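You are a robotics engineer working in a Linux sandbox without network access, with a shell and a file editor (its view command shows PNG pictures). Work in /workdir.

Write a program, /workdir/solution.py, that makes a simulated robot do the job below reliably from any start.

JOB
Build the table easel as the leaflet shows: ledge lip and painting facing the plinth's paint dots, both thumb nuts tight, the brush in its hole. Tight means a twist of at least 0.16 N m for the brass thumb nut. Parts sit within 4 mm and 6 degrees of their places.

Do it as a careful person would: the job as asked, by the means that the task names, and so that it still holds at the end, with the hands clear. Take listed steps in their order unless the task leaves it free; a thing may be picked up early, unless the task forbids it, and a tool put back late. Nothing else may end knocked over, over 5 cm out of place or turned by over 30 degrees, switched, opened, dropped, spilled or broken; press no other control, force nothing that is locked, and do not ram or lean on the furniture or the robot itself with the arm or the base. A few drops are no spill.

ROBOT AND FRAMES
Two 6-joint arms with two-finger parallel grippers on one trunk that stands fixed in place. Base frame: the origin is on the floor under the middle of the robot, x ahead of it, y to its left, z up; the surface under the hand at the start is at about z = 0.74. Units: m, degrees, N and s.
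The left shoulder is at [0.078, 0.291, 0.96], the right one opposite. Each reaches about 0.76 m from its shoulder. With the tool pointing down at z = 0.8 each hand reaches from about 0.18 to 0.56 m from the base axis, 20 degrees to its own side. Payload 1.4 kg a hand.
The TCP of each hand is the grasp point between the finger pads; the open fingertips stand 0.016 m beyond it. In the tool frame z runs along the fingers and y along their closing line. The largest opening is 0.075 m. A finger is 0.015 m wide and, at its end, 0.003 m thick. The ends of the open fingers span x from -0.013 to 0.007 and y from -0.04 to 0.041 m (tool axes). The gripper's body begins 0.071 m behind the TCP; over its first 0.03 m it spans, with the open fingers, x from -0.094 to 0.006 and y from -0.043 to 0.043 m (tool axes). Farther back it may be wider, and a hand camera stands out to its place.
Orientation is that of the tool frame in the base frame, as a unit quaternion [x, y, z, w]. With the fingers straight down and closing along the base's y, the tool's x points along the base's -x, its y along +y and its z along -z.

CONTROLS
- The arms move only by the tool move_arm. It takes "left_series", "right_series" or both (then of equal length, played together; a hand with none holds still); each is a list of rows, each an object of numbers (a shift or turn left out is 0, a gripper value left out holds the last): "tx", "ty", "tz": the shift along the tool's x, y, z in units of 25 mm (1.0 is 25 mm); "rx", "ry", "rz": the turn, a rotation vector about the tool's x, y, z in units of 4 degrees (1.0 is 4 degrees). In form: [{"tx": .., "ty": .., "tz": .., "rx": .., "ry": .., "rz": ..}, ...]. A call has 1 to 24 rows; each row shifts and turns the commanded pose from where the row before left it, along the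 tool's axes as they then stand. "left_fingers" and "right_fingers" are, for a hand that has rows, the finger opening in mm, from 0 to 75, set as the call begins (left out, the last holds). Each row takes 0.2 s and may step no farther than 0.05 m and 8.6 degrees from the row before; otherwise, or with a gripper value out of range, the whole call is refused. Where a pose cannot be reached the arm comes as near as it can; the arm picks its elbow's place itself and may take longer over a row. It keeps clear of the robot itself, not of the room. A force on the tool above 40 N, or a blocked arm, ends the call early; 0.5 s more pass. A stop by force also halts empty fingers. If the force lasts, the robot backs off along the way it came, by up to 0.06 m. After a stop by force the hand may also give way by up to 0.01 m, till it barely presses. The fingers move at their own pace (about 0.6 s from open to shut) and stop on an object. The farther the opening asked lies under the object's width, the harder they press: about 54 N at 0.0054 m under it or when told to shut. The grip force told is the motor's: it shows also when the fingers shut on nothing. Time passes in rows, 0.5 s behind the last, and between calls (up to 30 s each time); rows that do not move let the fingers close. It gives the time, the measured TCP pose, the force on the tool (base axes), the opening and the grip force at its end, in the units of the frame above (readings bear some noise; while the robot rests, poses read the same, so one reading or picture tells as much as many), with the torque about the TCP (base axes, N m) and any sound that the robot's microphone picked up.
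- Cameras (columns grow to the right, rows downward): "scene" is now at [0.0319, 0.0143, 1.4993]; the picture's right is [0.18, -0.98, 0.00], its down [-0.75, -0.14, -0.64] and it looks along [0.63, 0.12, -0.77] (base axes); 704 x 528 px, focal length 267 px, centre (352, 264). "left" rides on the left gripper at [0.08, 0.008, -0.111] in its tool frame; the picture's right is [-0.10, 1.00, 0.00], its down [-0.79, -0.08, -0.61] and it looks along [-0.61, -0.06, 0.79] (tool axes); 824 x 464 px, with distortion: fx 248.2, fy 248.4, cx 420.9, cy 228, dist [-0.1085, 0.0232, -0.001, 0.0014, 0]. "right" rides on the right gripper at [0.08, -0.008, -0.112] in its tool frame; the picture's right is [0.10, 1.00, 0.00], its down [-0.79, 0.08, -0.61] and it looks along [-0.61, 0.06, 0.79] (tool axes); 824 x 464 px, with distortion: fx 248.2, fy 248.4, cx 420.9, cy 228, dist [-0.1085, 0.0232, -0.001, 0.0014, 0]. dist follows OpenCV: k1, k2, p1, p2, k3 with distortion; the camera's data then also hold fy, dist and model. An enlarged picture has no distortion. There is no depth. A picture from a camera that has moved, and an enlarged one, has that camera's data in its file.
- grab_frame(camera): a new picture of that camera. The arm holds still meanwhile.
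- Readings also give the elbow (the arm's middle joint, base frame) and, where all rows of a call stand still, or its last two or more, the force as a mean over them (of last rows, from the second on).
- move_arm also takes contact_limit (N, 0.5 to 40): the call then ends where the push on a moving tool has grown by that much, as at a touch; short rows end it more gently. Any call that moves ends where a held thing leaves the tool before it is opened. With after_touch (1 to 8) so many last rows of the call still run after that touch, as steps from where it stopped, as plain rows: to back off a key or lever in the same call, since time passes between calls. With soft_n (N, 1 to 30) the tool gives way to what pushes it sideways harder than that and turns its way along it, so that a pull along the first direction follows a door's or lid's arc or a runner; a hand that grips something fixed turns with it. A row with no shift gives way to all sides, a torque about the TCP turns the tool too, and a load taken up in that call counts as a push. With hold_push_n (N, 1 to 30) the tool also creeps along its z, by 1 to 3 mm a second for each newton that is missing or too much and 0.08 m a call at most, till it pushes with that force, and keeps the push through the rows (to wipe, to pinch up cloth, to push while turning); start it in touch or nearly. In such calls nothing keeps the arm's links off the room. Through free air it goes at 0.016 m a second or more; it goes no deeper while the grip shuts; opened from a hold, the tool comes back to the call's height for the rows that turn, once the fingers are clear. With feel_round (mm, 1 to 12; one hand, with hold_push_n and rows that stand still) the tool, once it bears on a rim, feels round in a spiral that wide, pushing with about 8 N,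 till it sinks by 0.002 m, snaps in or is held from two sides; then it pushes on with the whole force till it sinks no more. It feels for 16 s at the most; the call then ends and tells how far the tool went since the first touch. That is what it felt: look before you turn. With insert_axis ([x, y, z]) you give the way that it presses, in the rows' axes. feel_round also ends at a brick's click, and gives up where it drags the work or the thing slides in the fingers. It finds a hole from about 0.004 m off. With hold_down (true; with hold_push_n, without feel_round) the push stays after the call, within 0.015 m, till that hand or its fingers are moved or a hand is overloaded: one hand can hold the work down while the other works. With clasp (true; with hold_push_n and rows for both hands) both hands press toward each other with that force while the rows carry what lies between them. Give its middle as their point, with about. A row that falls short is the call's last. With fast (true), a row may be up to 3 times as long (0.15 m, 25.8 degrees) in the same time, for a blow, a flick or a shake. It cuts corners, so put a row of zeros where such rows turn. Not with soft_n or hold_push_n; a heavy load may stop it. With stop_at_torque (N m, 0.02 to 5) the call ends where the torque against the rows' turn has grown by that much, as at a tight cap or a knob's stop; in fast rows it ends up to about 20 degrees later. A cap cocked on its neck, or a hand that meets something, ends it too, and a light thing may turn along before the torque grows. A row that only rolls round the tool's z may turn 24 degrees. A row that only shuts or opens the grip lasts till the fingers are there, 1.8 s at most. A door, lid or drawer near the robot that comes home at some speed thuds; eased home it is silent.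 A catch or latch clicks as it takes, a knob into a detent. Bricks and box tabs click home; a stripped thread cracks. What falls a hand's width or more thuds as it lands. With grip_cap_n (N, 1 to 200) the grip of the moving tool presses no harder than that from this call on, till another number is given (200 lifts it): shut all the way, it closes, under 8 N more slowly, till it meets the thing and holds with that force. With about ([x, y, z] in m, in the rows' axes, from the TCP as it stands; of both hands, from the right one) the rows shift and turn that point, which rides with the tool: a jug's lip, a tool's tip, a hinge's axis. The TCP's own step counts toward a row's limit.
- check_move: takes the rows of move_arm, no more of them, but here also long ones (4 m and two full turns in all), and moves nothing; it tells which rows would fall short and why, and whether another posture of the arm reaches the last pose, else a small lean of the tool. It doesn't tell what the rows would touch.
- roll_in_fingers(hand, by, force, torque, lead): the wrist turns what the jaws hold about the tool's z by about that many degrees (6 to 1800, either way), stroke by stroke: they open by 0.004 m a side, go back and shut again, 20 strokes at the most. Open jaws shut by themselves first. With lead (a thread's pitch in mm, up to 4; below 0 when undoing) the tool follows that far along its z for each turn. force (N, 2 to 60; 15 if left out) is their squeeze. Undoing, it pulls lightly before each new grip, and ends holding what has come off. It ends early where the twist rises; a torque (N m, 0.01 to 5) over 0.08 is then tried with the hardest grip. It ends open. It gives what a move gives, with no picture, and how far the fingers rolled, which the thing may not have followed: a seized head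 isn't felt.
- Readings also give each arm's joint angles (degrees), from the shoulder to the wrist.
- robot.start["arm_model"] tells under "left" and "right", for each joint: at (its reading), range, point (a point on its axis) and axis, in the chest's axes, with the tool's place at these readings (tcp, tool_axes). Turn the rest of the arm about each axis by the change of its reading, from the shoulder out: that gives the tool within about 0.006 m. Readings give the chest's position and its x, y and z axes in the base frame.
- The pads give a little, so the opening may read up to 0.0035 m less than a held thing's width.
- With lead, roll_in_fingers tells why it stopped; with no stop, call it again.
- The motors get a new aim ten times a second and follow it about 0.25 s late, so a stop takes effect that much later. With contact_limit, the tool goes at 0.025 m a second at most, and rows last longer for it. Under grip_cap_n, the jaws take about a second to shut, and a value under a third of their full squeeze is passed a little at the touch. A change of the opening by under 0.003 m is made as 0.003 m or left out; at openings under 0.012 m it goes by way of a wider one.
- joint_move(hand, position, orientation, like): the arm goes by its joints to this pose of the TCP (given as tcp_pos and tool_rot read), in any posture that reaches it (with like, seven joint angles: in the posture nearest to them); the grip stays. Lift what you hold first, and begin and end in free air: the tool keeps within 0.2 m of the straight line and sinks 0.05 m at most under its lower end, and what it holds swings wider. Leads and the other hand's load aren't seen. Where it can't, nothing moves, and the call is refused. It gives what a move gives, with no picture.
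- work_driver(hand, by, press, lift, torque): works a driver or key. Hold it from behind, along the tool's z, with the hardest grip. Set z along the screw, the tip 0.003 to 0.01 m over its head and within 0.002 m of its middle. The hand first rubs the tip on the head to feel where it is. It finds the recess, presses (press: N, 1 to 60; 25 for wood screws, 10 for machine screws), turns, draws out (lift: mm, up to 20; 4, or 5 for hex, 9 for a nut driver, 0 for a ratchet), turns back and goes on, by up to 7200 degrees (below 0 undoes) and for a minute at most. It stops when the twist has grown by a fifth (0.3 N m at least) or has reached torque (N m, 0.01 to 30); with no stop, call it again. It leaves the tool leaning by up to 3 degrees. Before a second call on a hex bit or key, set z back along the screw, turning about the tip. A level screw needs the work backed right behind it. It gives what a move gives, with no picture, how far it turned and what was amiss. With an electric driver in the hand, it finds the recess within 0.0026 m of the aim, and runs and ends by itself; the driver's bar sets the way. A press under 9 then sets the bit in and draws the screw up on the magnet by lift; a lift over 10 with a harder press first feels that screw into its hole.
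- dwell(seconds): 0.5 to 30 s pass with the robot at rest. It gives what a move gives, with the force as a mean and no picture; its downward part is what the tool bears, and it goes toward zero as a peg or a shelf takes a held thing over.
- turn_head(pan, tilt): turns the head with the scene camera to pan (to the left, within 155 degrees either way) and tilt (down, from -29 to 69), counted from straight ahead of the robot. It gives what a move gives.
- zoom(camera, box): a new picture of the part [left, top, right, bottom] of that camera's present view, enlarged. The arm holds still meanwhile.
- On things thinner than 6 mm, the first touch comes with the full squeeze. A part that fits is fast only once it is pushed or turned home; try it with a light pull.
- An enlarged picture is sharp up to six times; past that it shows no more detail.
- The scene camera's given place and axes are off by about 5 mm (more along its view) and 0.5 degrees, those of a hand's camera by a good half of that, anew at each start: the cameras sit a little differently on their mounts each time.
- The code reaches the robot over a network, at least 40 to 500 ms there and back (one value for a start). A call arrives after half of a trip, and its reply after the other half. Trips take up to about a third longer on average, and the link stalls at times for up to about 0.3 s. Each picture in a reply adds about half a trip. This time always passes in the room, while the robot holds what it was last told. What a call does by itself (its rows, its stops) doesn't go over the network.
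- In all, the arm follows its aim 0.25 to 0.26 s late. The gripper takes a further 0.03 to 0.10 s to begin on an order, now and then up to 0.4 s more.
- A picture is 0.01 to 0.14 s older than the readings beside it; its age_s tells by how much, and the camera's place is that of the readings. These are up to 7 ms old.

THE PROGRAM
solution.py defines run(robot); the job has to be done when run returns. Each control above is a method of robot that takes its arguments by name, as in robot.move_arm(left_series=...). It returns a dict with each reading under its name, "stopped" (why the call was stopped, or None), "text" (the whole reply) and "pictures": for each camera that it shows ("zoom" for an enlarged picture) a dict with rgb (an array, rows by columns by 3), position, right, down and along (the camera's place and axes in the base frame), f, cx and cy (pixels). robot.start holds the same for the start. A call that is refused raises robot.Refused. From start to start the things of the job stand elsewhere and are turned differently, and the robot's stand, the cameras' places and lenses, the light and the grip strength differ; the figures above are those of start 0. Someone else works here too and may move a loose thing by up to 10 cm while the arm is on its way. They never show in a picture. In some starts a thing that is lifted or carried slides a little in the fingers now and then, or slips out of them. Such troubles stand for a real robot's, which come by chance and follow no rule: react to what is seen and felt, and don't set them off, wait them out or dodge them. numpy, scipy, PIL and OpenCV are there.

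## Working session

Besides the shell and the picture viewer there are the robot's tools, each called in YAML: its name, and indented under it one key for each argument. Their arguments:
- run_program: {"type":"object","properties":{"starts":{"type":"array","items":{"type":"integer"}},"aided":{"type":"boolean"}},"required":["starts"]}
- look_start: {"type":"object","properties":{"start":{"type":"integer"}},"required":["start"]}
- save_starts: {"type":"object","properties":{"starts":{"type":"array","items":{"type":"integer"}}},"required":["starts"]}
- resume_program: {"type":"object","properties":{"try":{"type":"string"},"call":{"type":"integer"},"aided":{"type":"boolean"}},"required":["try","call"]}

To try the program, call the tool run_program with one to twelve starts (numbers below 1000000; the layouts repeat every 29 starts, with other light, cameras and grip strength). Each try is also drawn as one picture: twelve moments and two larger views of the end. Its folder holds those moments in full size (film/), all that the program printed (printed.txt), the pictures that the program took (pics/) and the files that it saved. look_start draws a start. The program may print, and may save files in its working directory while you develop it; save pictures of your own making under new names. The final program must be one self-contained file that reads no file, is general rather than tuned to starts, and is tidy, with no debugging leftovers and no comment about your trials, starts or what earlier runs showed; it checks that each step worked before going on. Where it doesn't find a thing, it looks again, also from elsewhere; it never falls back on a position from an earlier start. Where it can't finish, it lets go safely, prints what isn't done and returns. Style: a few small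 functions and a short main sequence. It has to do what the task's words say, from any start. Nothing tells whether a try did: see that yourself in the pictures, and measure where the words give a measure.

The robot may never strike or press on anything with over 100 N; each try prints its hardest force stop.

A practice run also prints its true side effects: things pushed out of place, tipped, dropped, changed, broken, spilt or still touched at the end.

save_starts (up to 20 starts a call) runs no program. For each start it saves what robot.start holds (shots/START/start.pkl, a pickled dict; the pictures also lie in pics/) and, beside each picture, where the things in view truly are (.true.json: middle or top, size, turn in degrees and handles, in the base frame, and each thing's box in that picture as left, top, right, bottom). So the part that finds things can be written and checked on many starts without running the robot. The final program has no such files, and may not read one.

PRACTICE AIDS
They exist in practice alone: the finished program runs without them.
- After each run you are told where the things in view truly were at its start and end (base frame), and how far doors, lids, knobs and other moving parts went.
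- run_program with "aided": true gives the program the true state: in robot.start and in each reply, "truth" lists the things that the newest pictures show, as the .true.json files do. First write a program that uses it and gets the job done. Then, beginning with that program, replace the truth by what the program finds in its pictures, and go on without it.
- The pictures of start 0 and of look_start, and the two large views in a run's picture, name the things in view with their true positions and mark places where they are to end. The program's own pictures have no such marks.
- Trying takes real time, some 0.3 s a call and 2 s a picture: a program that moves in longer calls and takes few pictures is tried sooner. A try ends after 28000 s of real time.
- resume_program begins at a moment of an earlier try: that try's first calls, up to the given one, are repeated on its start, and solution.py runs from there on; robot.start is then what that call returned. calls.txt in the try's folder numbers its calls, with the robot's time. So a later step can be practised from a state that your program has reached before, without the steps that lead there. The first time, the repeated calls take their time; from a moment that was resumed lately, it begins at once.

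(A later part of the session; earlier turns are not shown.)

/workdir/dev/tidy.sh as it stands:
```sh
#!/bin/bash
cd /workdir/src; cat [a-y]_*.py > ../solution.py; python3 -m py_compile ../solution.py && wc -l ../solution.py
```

run_program:
  starts: [203,206,213,194,195,196,197,198,199,201,202,210]

```text
start 203: the program ran to its end; ended at 1419 s after 806 calls; force stops 0; side effects: none; picture: runs/047_start203/film.png
truly, at the start (base frame, m): easel upright middle [0.368, -0.175, 0.764], turned -134.0 degrees; square spacer middle [0.298, 0.166, 0.752], turned 79.0 degrees; easel upright middle [0.428, -0.177, 0.764], turned -134.0 degrees; square spacer middle [0.48, -0.169, 0.76], turned -75.0 degrees; easel ledge middle [0.352, 0.435, 0.766], turned -90.0 degrees; painted canvas middle [0.579, 0.435, 0.798], turned -90.0 degrees; grooved clamp bar middle [0.433, 0.435, 0.764], turned -90.0 degrees; top rail middle [0.503, 0.435, 0.761], turned -90.0 degrees; chubby brush middle [0.566, -0.239, 0.815], turned -92.0 degrees; brass thumb nut middle [0.337, 0.046, 0.747], turned -134.0 degrees; brass thumb nut middle [0.602, -0.174, 0.755], turned -7.0 degrees; easel plinth middle [0.475, 0.145, 0.753], turned -90.0 degrees; upright board middle [0.448, -0.175, 0.755], turned -92.0 degrees; ledge board middle [0.448, 0.435, 0.751], turned -90.0 degrees
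truly, at the end (base frame, m): easel upright middle [0.366, 0.064, 0.849], turned -2.0 degrees; easel upright middle [0.367, 0.234, 0.849], turned -1.0 degrees; easel ledge middle [0.356, 0.149, 0.8], turned -90.0 degrees; painted canvas middle [0.367, 0.149, 0.848], turned -90.0 degrees; grooved clamp bar middle [0.367, 0.148, 0.901], turned 90.0 degrees; top rail middle [0.367, 0.148, 0.931], turned 90.0 degrees; chubby brush middle [0.296, 0.064, 0.813], turned 43.0 degrees; brass thumb nut middle [0.367, 0.234, 0.943], turned 177.0 degrees; brass thumb nut middle [0.366, 0.064, 0.943], turned -127.0 degrees; ledge board middle [0.442, 0.459, 0.751], turned -101.0 degrees; upright board middle [0.448, -0.175, 0.755], turned -92.0 degrees
The easel is built.
1 troubles

start 206: the program ran to its end; ended at 1380 s after 800 calls; force stops 0; side effects: none; picture: runs/047_start206/film.png
truly, at the start (base frame, m): easel upright middle [0.375, -0.308, 0.764], turned -87.0 degrees; square spacer middle [0.305, -0.085, 0.752], turned -16.0 degrees; easel upright middle [0.435, -0.308, 0.764], turned -87.0 degrees; square spacer middle [0.482, -0.297, 0.76], turned 50.0 degrees; easel ledge middle [0.345, 0.368, 0.765], turned -73.0 degrees; painted canvas middle [0.586, 0.295, 0.798], turned -90.0 degrees; grooved clamp bar middle [0.44, 0.295, 0.764], turned -90.0 degrees; top rail middle [0.51, 0.295, 0.761], turned -90.0 degrees; chubby brush middle [0.575, -0.365, 0.815], turned -90.0 degrees; brass thumb nut middle [0.589, -0.118, 0.747], turned -147.0 degrees; brass thumb nut middle [0.666, -0.351, 0.747], turned -42.0 degrees; upright board middle [0.455, -0.305, 0.755], turned -90.0 degrees; easel plinth middle [0.475, -0.005,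 0.753], turned -90.0 degrees; ledge board middle [0.455, 0.295, 0.751], turned -90.0 degrees
truly, at the end (base frame, m): easel upright middle [0.393, 0.08, 0.849], turned -3.0 degrees; square spacer middle [0.393, 0.08, 0.778], turned 88.0 degrees; easel upright middle [0.388, -0.09, 0.849], turned -3.0 degrees; square spacer middle [0.388, -0.09, 0.778], turned 178.0 degrees; easel ledge middle [0.38, -0.004, 0.8], turned -92.0 degrees; painted canvas middle [0.391, -0.004, 0.848], turned -92.0 degrees; grooved clamp bar middle [0.391, -0.005, 0.901], turned 88.0 degrees; top rail middle [0.391, -0.005, 0.931], turned -91.0 degrees; chubby brush middle [0.318, -0.088, 0.813], turned 71.0 degrees; brass thumb nut middle [0.388, -0.09, 0.943], turned -159.0 degrees; brass thumb nut middle [0.393, 0.08, 0.943], turned -140.0 degrees; upright board middle [0.455, -0.305, 0.755], turned -90.0 degrees
The easel is built.
1 troubles

start 213: the program ran to its end; ended at 1781 s after 781 calls; force stops 0; side effects: none; picture: runs/047_start213/film.png
truly, at the start (base frame, m): easel upright middle [0.316, -0.267, 0.764], turned -86.0 degrees; square spacer middle [0.248, -0.007, 0.752], turned -177.0 degrees; easel upright middle [0.376, -0.266, 0.764], turned -86.0 degrees; square spacer middle [0.419, -0.231, 0.76], turned 112.0 degrees; easel ledge middle [0.312, 0.367, 0.766], turned 95.0 degrees; painted canvas middle [0.525, 0.348, 0.798], turned -87.0 degrees; grooved clamp bar middle [0.379, 0.341, 0.764], turned -87.0 degrees; top rail middle [0.449, 0.344, 0.761], turned -87.0 degrees; chubby brush middle [0.516, -0.321, 0.815], turned -89.0 degrees; brass thumb nut middle [0.541, -0.085, 0.747], turned 38.0 degrees; brass thumb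 nut middle [0.598, -0.272, 0.747], turned 132.0 degrees; ledge board middle [0.394, 0.342, 0.751], turned -87.0 degrees; upright board middle [0.395, -0.263, 0.755], turned -89.0 degrees; easel plinth middle [0.425, 0.045, 0.753], turned -90.0 degrees
truly, at the end (base frame, m): easel upright middle [0.383, 0.131, 0.849], turned -2.0 degrees; easel upright middle [0.383, -0.038, 0.849], turned 0.0 degrees; square spacer middle [0.383, -0.039, 0.778], turned 90.0 degrees; easel ledge middle [0.372, 0.046, 0.8], turned -90.0 degrees; painted canvas middle [0.383, 0.045, 0.848], turned -90.0 degrees; grooved clamp bar middle [0.383, 0.046, 0.901], turned 90.0 degrees; top rail middle [0.382, 0.046, 0.931], turned 90.0 degrees; chubby brush middle [0.313, -0.04, 0.813], turned -41.0 degrees; brass thumb nut middle [0.383, -0.038, 0.943], turned -105.0 degrees; brass thumb nut middle [0.383, 0.131, 0.943], turned 140.0 degrees; upright board middle [0.396, -0.261, 0.755], turned -89.0 degrees; ledge board middle [0.394, 0.342, 0.751], turned -87.0 degrees
The easel is built.
0 troubles

start 194: the program ran to its end; ended at 1417 s after 768 calls; force stops 0; side effects: none; picture: runs/047_start194/film.png
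truly, at the start (base frame, m): easel upright middle [0.275, -0.158, 0.764], turned -120.0 degrees; square spacer middle [0.202, 0.084, 0.752], turned -44.0 degrees; easel upright middle [0.335, -0.158, 0.764], turned -120.0 degrees; square spacer middle [0.383, -0.175, 0.76], turned 1.0 degrees; easel ledge middle [0.259, 0.443, 0.766], turned -85.0 degrees; painted canvas middle [0.485, 0.461, 0.798], turned -85.0 degrees; grooved clamp bar middle [0.34, 0.449, 0.764], turned -85.0 degrees; top rail middle [0.41, 0.455, 0.761], turned -85.0 degrees; chubby brush middle [0.475, -0.215, 0.815], turned -90.0 degrees; brass thumb nut middle [0.513, -0.078, 0.755], turned 21.0 degrees; brass thumb nut middle [0.574, -0.157, 0.747], turned 25.0 degrees; easel plinth middle [0.375, 0.145, 0.753], turned -90.0 degrees; ledge board middle [0.355, 0.45, 0.751], turned -85.0 degrees; easel leaflet middle [0.673, 0.166, 0.873], turned -84.0 degrees; upright board middle [0.355, -0.155, 0.755], turned -90.0 degrees
truly, at the end (base frame, m): easel upright middle [0.4, 0.06, 0.849], turned -1.0 degrees; square spacer middle [0.4, 0.23, 0.778], turned 90.0 degrees; easel upright middle [0.4, 0.23, 0.849], turned 88.0 degrees; square spacer middle [0.4, 0.059, 0.778], turned 89.0 degrees; easel ledge middle [0.389, 0.145, 0.8], turned -90.0 degrees; painted canvas middle [0.4, 0.144, 0.848], turned -91.0 degrees; grooved clamp bar middle [0.4, 0.145, 0.901], turned -90.0 degrees; top rail middle [0.399, 0.145, 0.931], turned -90.0 degrees; chubby brush middle [0.33, 0.06, 0.813], turned 44.0 degrees; brass thumb nut middle [0.4, 0.23, 0.943], turned 155.0 degrees; brass thumb nut middle [0.4, 0.06, 0.943], turned 125.0 degrees; ledge board middle [0.355, 0.45, 0.751], turned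 -85.0 degrees; upright board middle [0.357, -0.153, 0.755], turned -90.0 degrees
The easel is built.
0 troubles

start 195: the program ran to its end; ended at 1529 s after 798 calls; force stops 0; side effects: none; picture: runs/047_start195/film.png
truly, at the start (base frame, m): easel upright middle [0.375, -0.308, 0.764], turned -96.0 degrees; square spacer middle [0.299, -0.129, 0.752], turned -146.0 degrees; easel upright middle [0.435, -0.308, 0.764], turned -96.0 degrees; square spacer middle [0.498, -0.26, 0.76], turned 150.0 degrees; easel ledge middle [0.352, 0.277, 0.766], turned -90.0 degrees; painted canvas middle [0.579, 0.277, 0.798], turned -90.0 degrees; grooved clamp bar middle [0.433, 0.277, 0.764], turned -90.0 degrees; top rail middle [0.503, 0.277, 0.761], turned -90.0 degrees; chubby brush middle [0.575, -0.365, 0.815], turned -90.0 degrees; brass thumb nut middle [0.333, -0.062, 0.747], turned -166.0 degrees; brass thumb nut middle [0.622, -0.284, 0.751], turned -80.0 degrees; upright board middle [0.455, -0.305, 0.755], turned -90.0 degrees; easel plinth middle [0.475, -0.005, 0.753], turned -90.0 degrees; ledge board middle [0.448, 0.277, 0.751], turned -90.0 degrees
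truly, at the end (base frame, m): easel upright middle [0.373, 0.079, 0.849], turned -3.0 degrees; square spacer middle [0.373, 0.08, 0.778], turned 179.0 degrees; easel upright middle [0.37, -0.09, 0.849], turned -2.0 degrees; square spacer middle [0.37, -0.09, 0.778], turned 179.0 degrees; easel ledge middle [0.36, -0.005, 0.8], turned -91.0 degrees; painted canvas middle [0.371, -0.005, 0.848], turned -91.0 degrees; grooved clamp bar middle [0.371, -0.006, 0.901], turned 89.0 degrees; top rail middle [0.371, -0.005, 0.931], turned -91.0 degrees; chubby brush middle [0.299, -0.09, 0.813], turned -16.0 degrees; brass thumb nut middle [0.37, -0.09, 0.943], turned -69.0 degrees; brass thumb nut middle [0.373, 0.079, 0.943], turned 103.0 degrees; upright board middle [0.454, -0.305, 0.755], turned -90.0 degrees
The easel is built.
2 troubles

start 196: the program ran to its end; ended at 1498 s after 763 calls; force stops 0; side effects: none; picture: runs/047_start196/film.png
truly, at the start (base frame, m): easel upright middle [0.275, -0.208, 0.764], turned -64.0 degrees; square spacer middle [0.455, -0.22, 0.76], turned -20.0 degrees; easel upright middle [0.335, -0.208, 0.764], turned -64.0 degrees; square spacer middle [0.376, -0.196, 0.76], turned -26.0 degrees; easel ledge middle [0.252, 0.385, 0.766], turned -94.0 degrees; painted canvas middle [0.479, 0.369, 0.798], turned -94.0 degrees; grooved clamp bar middle [0.323, 0.435, 0.764], turned 87.0 degrees; top rail middle [0.403, 0.374, 0.761], turned -94.0 degrees; chubby brush middle [0.475, -0.265, 0.815], turned -90.0 degrees; brass thumb nut middle [0.224, -0.138, 0.755], turned 162.0 degrees; brass thumb nut middle [0.562, -0.221, 0.747], turned -45.0 degrees; easel plinth middle [0.375, 0.095, 0.753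], turned -90.0 degrees; upright board middle [0.355, -0.205, 0.755], turned -90.0 degrees; ledge board middle [0.348, 0.378, 0.751], turned -94.0 degrees; easel leaflet middle [0.677, 0.095, 0.873], turned -103.0 degrees
truly, at the end (base frame, m): easel upright middle [0.4, 0.18, 0.849], turned -1.0 degrees; easel upright middle [0.4, 0.01, 0.849], turned -2.0 degrees; easel ledge middle [0.389, 0.095, 0.8], turned -90.0 degrees; painted canvas middle [0.4, 0.095, 0.848], turned -90.0 degrees; grooved clamp bar middle [0.4, 0.095, 0.901], turned -90.0 degrees; top rail middle [0.401, 0.095, 0.931], turned 90.0 degrees; chubby brush middle [0.33, 0.011, 0.813], turned 28.0 degrees; brass thumb nut middle [0.4, 0.18, 0.943], turned 72.0 degrees; brass thumb nut middle [0.4, 0.01, 0.943], turned -177.0 degrees; ledge board middle [0.348, 0.378, 0.751], turned -94.0 degrees; upright board middle [0.358, -0.206, 0.755], turned -90.0 degrees
The easel is built.
0 troubles

start 197: the program ran to its end; ended at 1465 s after 792 calls; force stops 0; side effects: none; picture: runs/047_start197/film.png
truly, at the start (base frame, m): easel upright middle [0.375, -0.208, 0.764], turned -91.0 degrees; square spacer middle [0.514, -0.277, 0.76], turned -124.0 degrees; easel upright middle [0.435, -0.208, 0.764], turned -91.0 degrees; square spacer middle [0.482, -0.163, 0.76], turned -126.0 degrees; easel ledge middle [0.35, 0.401, 0.766], turned -96.0 degrees; painted canvas middle [0.576, 0.378, 0.798], turned -96.0 degrees; grooved clamp bar middle [0.431, 0.393, 0.764], turned -96.0 degrees; top rail middle [0.5, 0.386, 0.761], turned -96.0 degrees; chubby brush middle [0.575, -0.265, 0.815], turned -90.0 degrees; brass thumb nut middle [0.763, -0.31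, 0.747], turned 177.0 degrees; brass thumb nut middle [0.663, -0.221, 0.747], turned -64.0 degrees; easel plinth middle [0.475, 0.095, 0.753], turned -90.0 degrees; upright board middle [0.455, -0.205, 0.755], turned -90.0 degrees; ledge board middle [0.446, 0.391, 0.751], turned -96.0 degrees
truly, at the end (base frame, m): easel upright middle [0.367, 0.011, 0.849], turned -2.0 degrees; easel upright middle [0.368, 0.181, 0.849], turned -2.0 degrees; easel ledge middle [0.357, 0.096, 0.8], turned -91.0 degrees; painted canvas middle [0.368, 0.097, 0.848], turned -90.0 degrees; grooved clamp bar middle [0.368, 0.096, 0.901], turned 90.0 degrees; top rail middle [0.367, 0.096, 0.931], turned 90.0 degrees; chubby brush middle [0.296, 0.011, 0.813], turned 55.0 degrees; brass thumb nut middle [0.368, 0.181, 0.943], turned 85.0 degrees; brass thumb nut middle [0.367, 0.011, 0.943], turned 149.0 degrees; ledge board middle [0.446, 0.392, 0.751], turned -96.0 degrees; upright board middle [0.455, -0.205, 0.755], turned -90.0 degrees
The easel is built.
1 troubles

start 198: the program ran to its end; ended at 1431 s after 768 calls; force stops 0; side effects: none; picture: runs/047_start198/film.png
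truly, at the start (base frame, m): easel upright middle [0.275, -0.208, 0.764], turned -85.0 degrees; square spacer middle [0.249, -0.058, 0.756], turned -139.0 degrees; easel upright middle [0.335, -0.208, 0.764], turned -85.0 degrees; square spacer middle [0.39, -0.212, 0.76], turned 77.0 degrees; easel ledge middle [0.259, 0.395, 0.766], turned -90.0 degrees; painted canvas middle [0.486, 0.395, 0.798], turned -90.0 degrees; grooved clamp bar middle [0.34, 0.395, 0.764], turned -90.0 degrees; top rail middle [0.41, 0.395, 0.761], turned -90.0 degrees; chubby brush middle [0.475, -0.265, 0.815], turned -90.0 degrees; brass thumb nut middle [0.576, -0.359, 0.747], turned 125.0 degrees; brass thumb nut middle [0.566, -0.181, 0.747], turned 131.0 degrees; easel plinth middle [0.375, 0.095, 0.753], turned -90.0 degrees; upright board middle [0.355, -0.205, 0.755], turned -90.0 degrees; ledge board middle [0.355, 0.395, 0.751], turned -90.0 degrees
truly, at the end (base frame, m): easel upright middle [0.4, 0.18, 0.849], turned -2.0 degrees; easel upright middle [0.4, 0.01, 0.849], turned -2.0 degrees; easel ledge middle [0.389, 0.095, 0.8], turned -90.0 degrees; painted canvas middle [0.4, 0.094, 0.848], turned -90.0 degrees; grooved clamp bar middle [0.4, 0.095, 0.901], turned 90.0 degrees; top rail middle [0.399, 0.095, 0.931], turned -90.0 degrees; chubby brush middle [0.329, 0.01, 0.813], turned 92.0 degrees; brass thumb nut middle [0.4, 0.18, 0.943], turned -10.0 degrees; brass thumb nut middle [0.4, 0.01, 0.943], turned -11.0 degrees; ledge board middle [0.355, 0.395, 0.751], turned -90.0 degrees; upright board middle [0.355, -0.205, 0.755], turned -90.0 degrees
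The easel is built.
0 troubles

start 199: the program ran to its end; ended at 1548 s after 801 calls; force stops 0; side effects: none; picture: runs/047_start199/film.png
truly, at the start (base frame, m): easel upright middle [0.375, -0.208, 0.764], turned -89.0 degrees; square spacer middle [0.307, -0.034, 0.752], turned -152.0 degrees; easel upright middle [0.435, -0.208, 0.764], turned -89.0 degrees; square spacer middle [0.505, -0.225, 0.76], turned -90.0 degrees; easel ledge middle [0.353, 0.471, 0.766], turned -97.0 degrees; painted canvas middle [0.575, 0.414, 0.798], turned -89.0 degrees; grooved clamp bar middle [0.429, 0.412, 0.764], turned -89.0 degrees; top rail middle [0.499, 0.413, 0.761], turned -89.0 degrees; chubby brush middle [0.575, -0.265, 0.815], turned -90.0 degrees; brass thumb nut middle [0.307, 0.044, 0.747], turned -170.0 degrees; brass thumb nut middle [0.642, -0.172, 0.747], turned 89.0 degrees; upright board middle [0.455, -0.205, 0.755], turned -90.0 degrees; easel plinth middle [0.475, 0.095, 0.753], turned -90.0 degrees; ledge board middle [0.444, 0.413, 0.751], turned -89.0 degrees
truly, at the end (base frame, m): easel upright middle [0.37, 0.01, 0.849], turned -2.0 degrees; square spacer middle [0.369, 0.18, 0.778], turned -180.0 degrees; easel upright middle [0.369, 0.18, 0.849], turned -1.0 degrees; easel ledge middle [0.358, 0.095, 0.8], turned -90.0 degrees; painted canvas middle [0.37, 0.096, 0.848], turned -90.0 degrees; grooved clamp bar middle [0.37, 0.095, 0.901], turned 90.0 degrees; top rail middle [0.37, 0.095, 0.931], turned -89.0 degrees; chubby brush middle [0.3, 0.009, 0.813], turned 54.0 degrees; brass thumb nut middle [0.369, 0.18, 0.943], turned 19.0 degrees; brass thumb nut middle [0.37, 0.01, 0.943], turned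 -40.0 degrees; ledge board middle [0.445, 0.413, 0.751], turned -90.0 degrees; upright board middle [0.455, -0.205, 0.755], turned -90.0 degrees
The easel is built.
0 troubles

start 201: the program ran to its end; ended at 1554 s after 780 calls; force stops 0; side effects: none; picture: runs/047_start201/film.png
truly, at the start (base frame, m): easel upright middle [0.285, -0.27, 0.764], turned -90.0 degrees; square spacer middle [0.208, 0.08, 0.752], turned 71.0 degrees; easel upright middle [0.345, -0.268, 0.764], turned -90.0 degrees; square spacer middle [0.398, -0.281, 0.76], turned -175.0 degrees; easel ledge middle [0.258, 0.389, 0.766], turned -82.0 degrees; painted canvas middle [0.485, 0.365, 0.798], turned -86.0 degrees; grooved clamp bar middle [0.34, 0.355, 0.764], turned -86.0 degrees; top rail middle [0.41, 0.36, 0.761], turned -86.0 degrees; chubby brush middle [0.486, -0.321, 0.815], turned -89.0 degrees; brass thumb nut middle [0.233, -0.145, 0.755], turned 164.0 degrees; brass thumb nut middle [0.507, -0.283, 0.755], turned -94.0 degrees; upright board middle [0.365, -0.264, 0.755], turned -89.0 degrees; easel plinth middle [0.375, 0.045, 0.753], turned -90.0 degrees; ledge board middle [0.355, 0.356, 0.751], turned -86.0 degrees; easel leaflet middle [0.669, 0.046, 0.873], turned -92.0 degrees
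truly, at the end (base frame, m): easel upright middle [0.4, -0.04, 0.849], turned -2.0 degrees; easel upright middle [0.4, 0.13, 0.849], turned -1.0 degrees; square spacer middle [0.4, -0.04, 0.778], turned -180.0 degrees; easel ledge middle [0.389, 0.045, 0.8], turned -90.0 degrees; painted canvas middle [0.4, 0.045, 0.848], turned -90.0 degrees; grooved clamp bar middle [0.4, 0.045, 0.901], turned 90.0 degrees; top rail middle [0.4, 0.044, 0.931], turned 90.0 degrees; chubby brush middle [0.33, -0.04, 0.813], turned 85.0 degrees; brass thumb nut middle [0.4, 0.13, 0.943], turned 51.0 degrees; brass thumb nut middle [0.4, -0.04, 0.943], turned -174.0 degrees; upright board middle [0.365, -0.264, 0.755], turned -89.0 degrees; ledge board middle [0.355, 0.356, 0.751], turned -86.0 degrees
The easel is built.
1 troubles

start 202: the program ran to its end; ended at 1336 s after 741 calls; force stops 0; side effects: none; picture: runs/047_start202/film.png
truly, at the start (base frame, m): easel upright middle [0.378, -0.322, 0.764], turned -136.0 degrees; square spacer middle [0.291, -0.234, 0.758], turned 71.0 degrees; easel upright middle [0.438, -0.323, 0.764], turned -136.0 degrees; square spacer middle [0.509, -0.359, 0.76], turned -90.0 degrees; easel ledge middle [0.348, 0.304, 0.766], turned -92.0 degrees; painted canvas middle [0.575, 0.297, 0.798], turned -92.0 degrees; grooved clamp bar middle [0.429, 0.302, 0.764], turned -92.0 degrees; top rail middle [0.499, 0.3, 0.761], turned -92.0 degrees; chubby brush middle [0.577, -0.38, 0.815], turned -90.0 degrees; brass thumb nut middle [0.608, -0.242, 0.755], turned -46.0 degrees; brass thumb nut middle [0.591, -0.331, 0.755], turned 74.0 degrees; easel plinth middle [0.475, -0.005, 0.753], turned -90.0 degrees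; upright board middle [0.458, -0.32, 0.755], turned -90.0 degrees; ledge board middle [0.444, 0.301, 0.751], turned -92.0 degrees
truly, at the end (base frame, m): easel upright middle [0.378, 0.08, 0.849], turned -3.0 degrees; square spacer middle [0.376, -0.09, 0.778], turned -92.0 degrees; easel upright middle [0.376, -0.089, 0.849], turned -2.0 degrees; square spacer middle [0.378, 0.08, 0.778], turned -91.0 degrees; easel ledge middle [0.366, -0.004, 0.8], turned -91.0 degrees; painted canvas middle [0.377, -0.005, 0.848], turned -91.0 degrees; grooved clamp bar middle [0.376, -0.004, 0.901], turned 89.0 degrees; top rail middle [0.376, -0.004, 0.931], turned -90.0 degrees; chubby brush middle [0.306, -0.089, 0.813], turned 73.0 degrees; brass thumb nut middle [0.378, 0.08, 0.943], turned -162.0 degrees; brass thumb nut middle [0.376, -0.089, 0.943], turned 92.0 degrees; upright board middle [0.46, -0.318, 0.755], turned -91.0 degrees
The easel is built.
1 troubles

start 210: the program ran to its end; ended at 1399 s after 788 calls; force stops 0; side effects: none; picture: runs/047_start210/film.png
truly, at the start (base frame, m): easel upright middle [0.425, -0.208, 0.764], turned -105.0 degrees; square spacer middle [0.339, -0.014, 0.752], turned 54.0 degrees; easel upright middle [0.485, -0.208, 0.764], turned -105.0 degrees; square spacer middle [0.55, -0.19, 0.76], turned 132.0 degrees; easel ledge middle [0.4, 0.444, 0.766], turned -102.0 degrees; painted canvas middle [0.634, 0.378, 0.798], turned -92.0 degrees; grooved clamp bar middle [0.488, 0.383, 0.764], turned -92.0 degrees; top rail middle [0.558, 0.38, 0.761], turned -92.0 degrees; chubby brush middle [0.625, -0.265, 0.815], turned -90.0 degrees; brass thumb nut middle [0.506, -0.066, 0.749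], turned 67.0 degrees; brass thumb nut middle [0.674, -0.283, 0.749], turned -78.0 degrees; ledge board middle [0.503, 0.382, 0.751], turned -92.0 degrees; upright board middle [0.505, -0.205, 0.755], turned -90.0 degrees
truly, at the end (base frame, m): easel upright middle [0.377, 0.179, 0.849], turned -2.0 degrees; square spacer middle [0.378, 0.179, 0.778], turned 90.0 degrees; easel upright middle [0.376, 0.009, 0.849], turned -2.0 degrees; square spacer middle [0.377, 0.009, 0.778], turned 179.0 degrees; easel ledge middle [0.366, 0.094, 0.8], turned -90.0 degrees; painted canvas middle [0.377, 0.093, 0.848], turned -91.0 degrees; grooved clamp bar middle [0.377, 0.094, 0.901], turned 90.0 degrees; top rail middle [0.377, 0.095, 0.931], turned 90.0 degrees; chubby brush middle [0.307, 0.009, 0.813], turned -42.0 degrees; brass thumb nut middle [0.377, 0.179, 0.943], turned -34.0 degrees; brass thumb nut middle [0.376, 0.009, 0.943], turned 109.0 degrees; ledge board middle [0.504, 0.405, 0.751], turned -101.0 degrees
The easel is built.
0 troubles
```

```bash
cd /workdir; dev/tidy.sh; grep -H "TROUBLE\|REPLY\|DROP" runs/047_*/log.txt | grep -v "torque grew\|on purpose" | cut -c6-210 | head -60
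```

```text
1929 ../solution.py
047_start195/log.txt:[114 212s] TROUBLE the nut was not where it had been ['attempt', 'draw_plinth', 'clear_lane', 'pick']
047_start195/log.txt:[353 624s]    REPLY move_arm stopped in row 6 (left hand): the held thing left the tool; the commanded pose is now the  {} [('left', [-2.5, 52.1, 0.0, 56.0, 59.7, 61.2, -81.7], [-1.3, 
047_start195/log.txt:[353 624s] TROUBLE the left arm stopped: stopped in row 6 (left hand): the held thing left the tool; the commanded pose is now the measured one ['line', 'follow', '_t', 'trace', 'send'
047_start197/log.txt:[596 1057s] TROUBLE the nut was out of reach ['fasten', 'fit', 'pick', 'make_room', 'fetch']
047_start199/log.txt:[345 612s]    REPLY move_arm None {'heard': 'thud'} [('left', [24.5, 12.9, 0.0, 107.9, 57.5, 90.0, 113.4], [-0.5, 0.4, -1.1])]
047_start201/log.txt:[596 1131s] TROUBLE the nut was not where it had been ['fasten', 'fit', 'pick', 'pick']
047_start202/log.txt:[297 482s]    REPLY move_arm stopped in row 6 (left hand): the held thing left the tool; the commanded pose is now the  {} [('left', [-6.4, 56.6, 0.0, 47.7, 68.7, 57.4, -85.8], [1.4, 0
047_start202/log.txt:[297 482s] TROUBLE the left arm stopped: stopped in row 6 (left hand): the held thing left the tool; the commanded pose is now the measured one ['line', 'follow', '_t', 'trace', 'send'
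047_start203/log.txt:[85 144s] TROUBLE the spacer was not where it had been ['attempt', 'draw_plinth', 'clear_lane', 'pick']
047_start206/log.txt:[241 398s] TROUBLE the spacer was not where it had been ['run', 'attempt', 'fit', 'pick']
```

```bash
cd /workdir; wc -l solution.py src/*.py; ls dev runs | head -100; cat dev/tidy.sh dev/build.sh
```

```text
  1929 solution.py
    92 src/a_geometry.py
   180 src/b_shapes.py
   175 src/c_vision.py
   231 src/d_world.py
   238 src/e_arm.py
   170 src/f_plan.py
   223 src/g_bench.py
   260 src/h_skills.py
   176 src/i_fit.py
   184 src/j_job.py
   147 src/z_debug.py
  4005 total
dev:
armx.py
b4.pkl
br.py
br2.py
build.sh
c1.py
c2.py
c3.py
c4.py
c5.py
c6.py
c7.py
c8.py
c9.py
cal.pkl
cal2.pkl
cf.py
d1.py
d2.py
dims.py
ds.py
e0.py
e1.py
e2.py
e3.py
e4.py
e5.py
e9.py
ed.py
exp1.py
exp2.py
exp3.py
exp4.py
f1.py
f2.py
f3.py
f4.py
f5.py
h1.py
h2.py
kin.py
lg
m.py
mock.py
n1.py
n2.py
n3.py
n4.py
n5.py
n6.py
n7.py
n8.py
off.py
p1.py
p2.py
pr.py
q1.py
q2.py
q3.py
q4.py
q5.py
s1.py
se.py
solution_042.py
src_043
src_045
st.py
su.py
su2.py
sv.py
sw.py
t.py
t1.py
t2.py
t3.py
t4.py
t9.py
tidy.sh
util.py
v1.py
v2.py
v3.py
v4.py
v5.py
v6.py
v7.py
v8.py
vis0.py
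w1.py
x1.py
x2.py
x3.py
x4.py
z.py

runs:
001_start0
003_start0
004_start0
#!/bin/bash
cd /workdir/src; cat [a-y]_*.py > ../solution.py; python3 -m py_compile ../solution.py && wc -l ../solution.py
#!/bin/bash
cd /workdir/src; cat [a-y]_*.py z_debug.py ${1:+../dev/$1} > ../solution.py; python3 -m py_compile ../solution.py && wc -l ../solution.py
```

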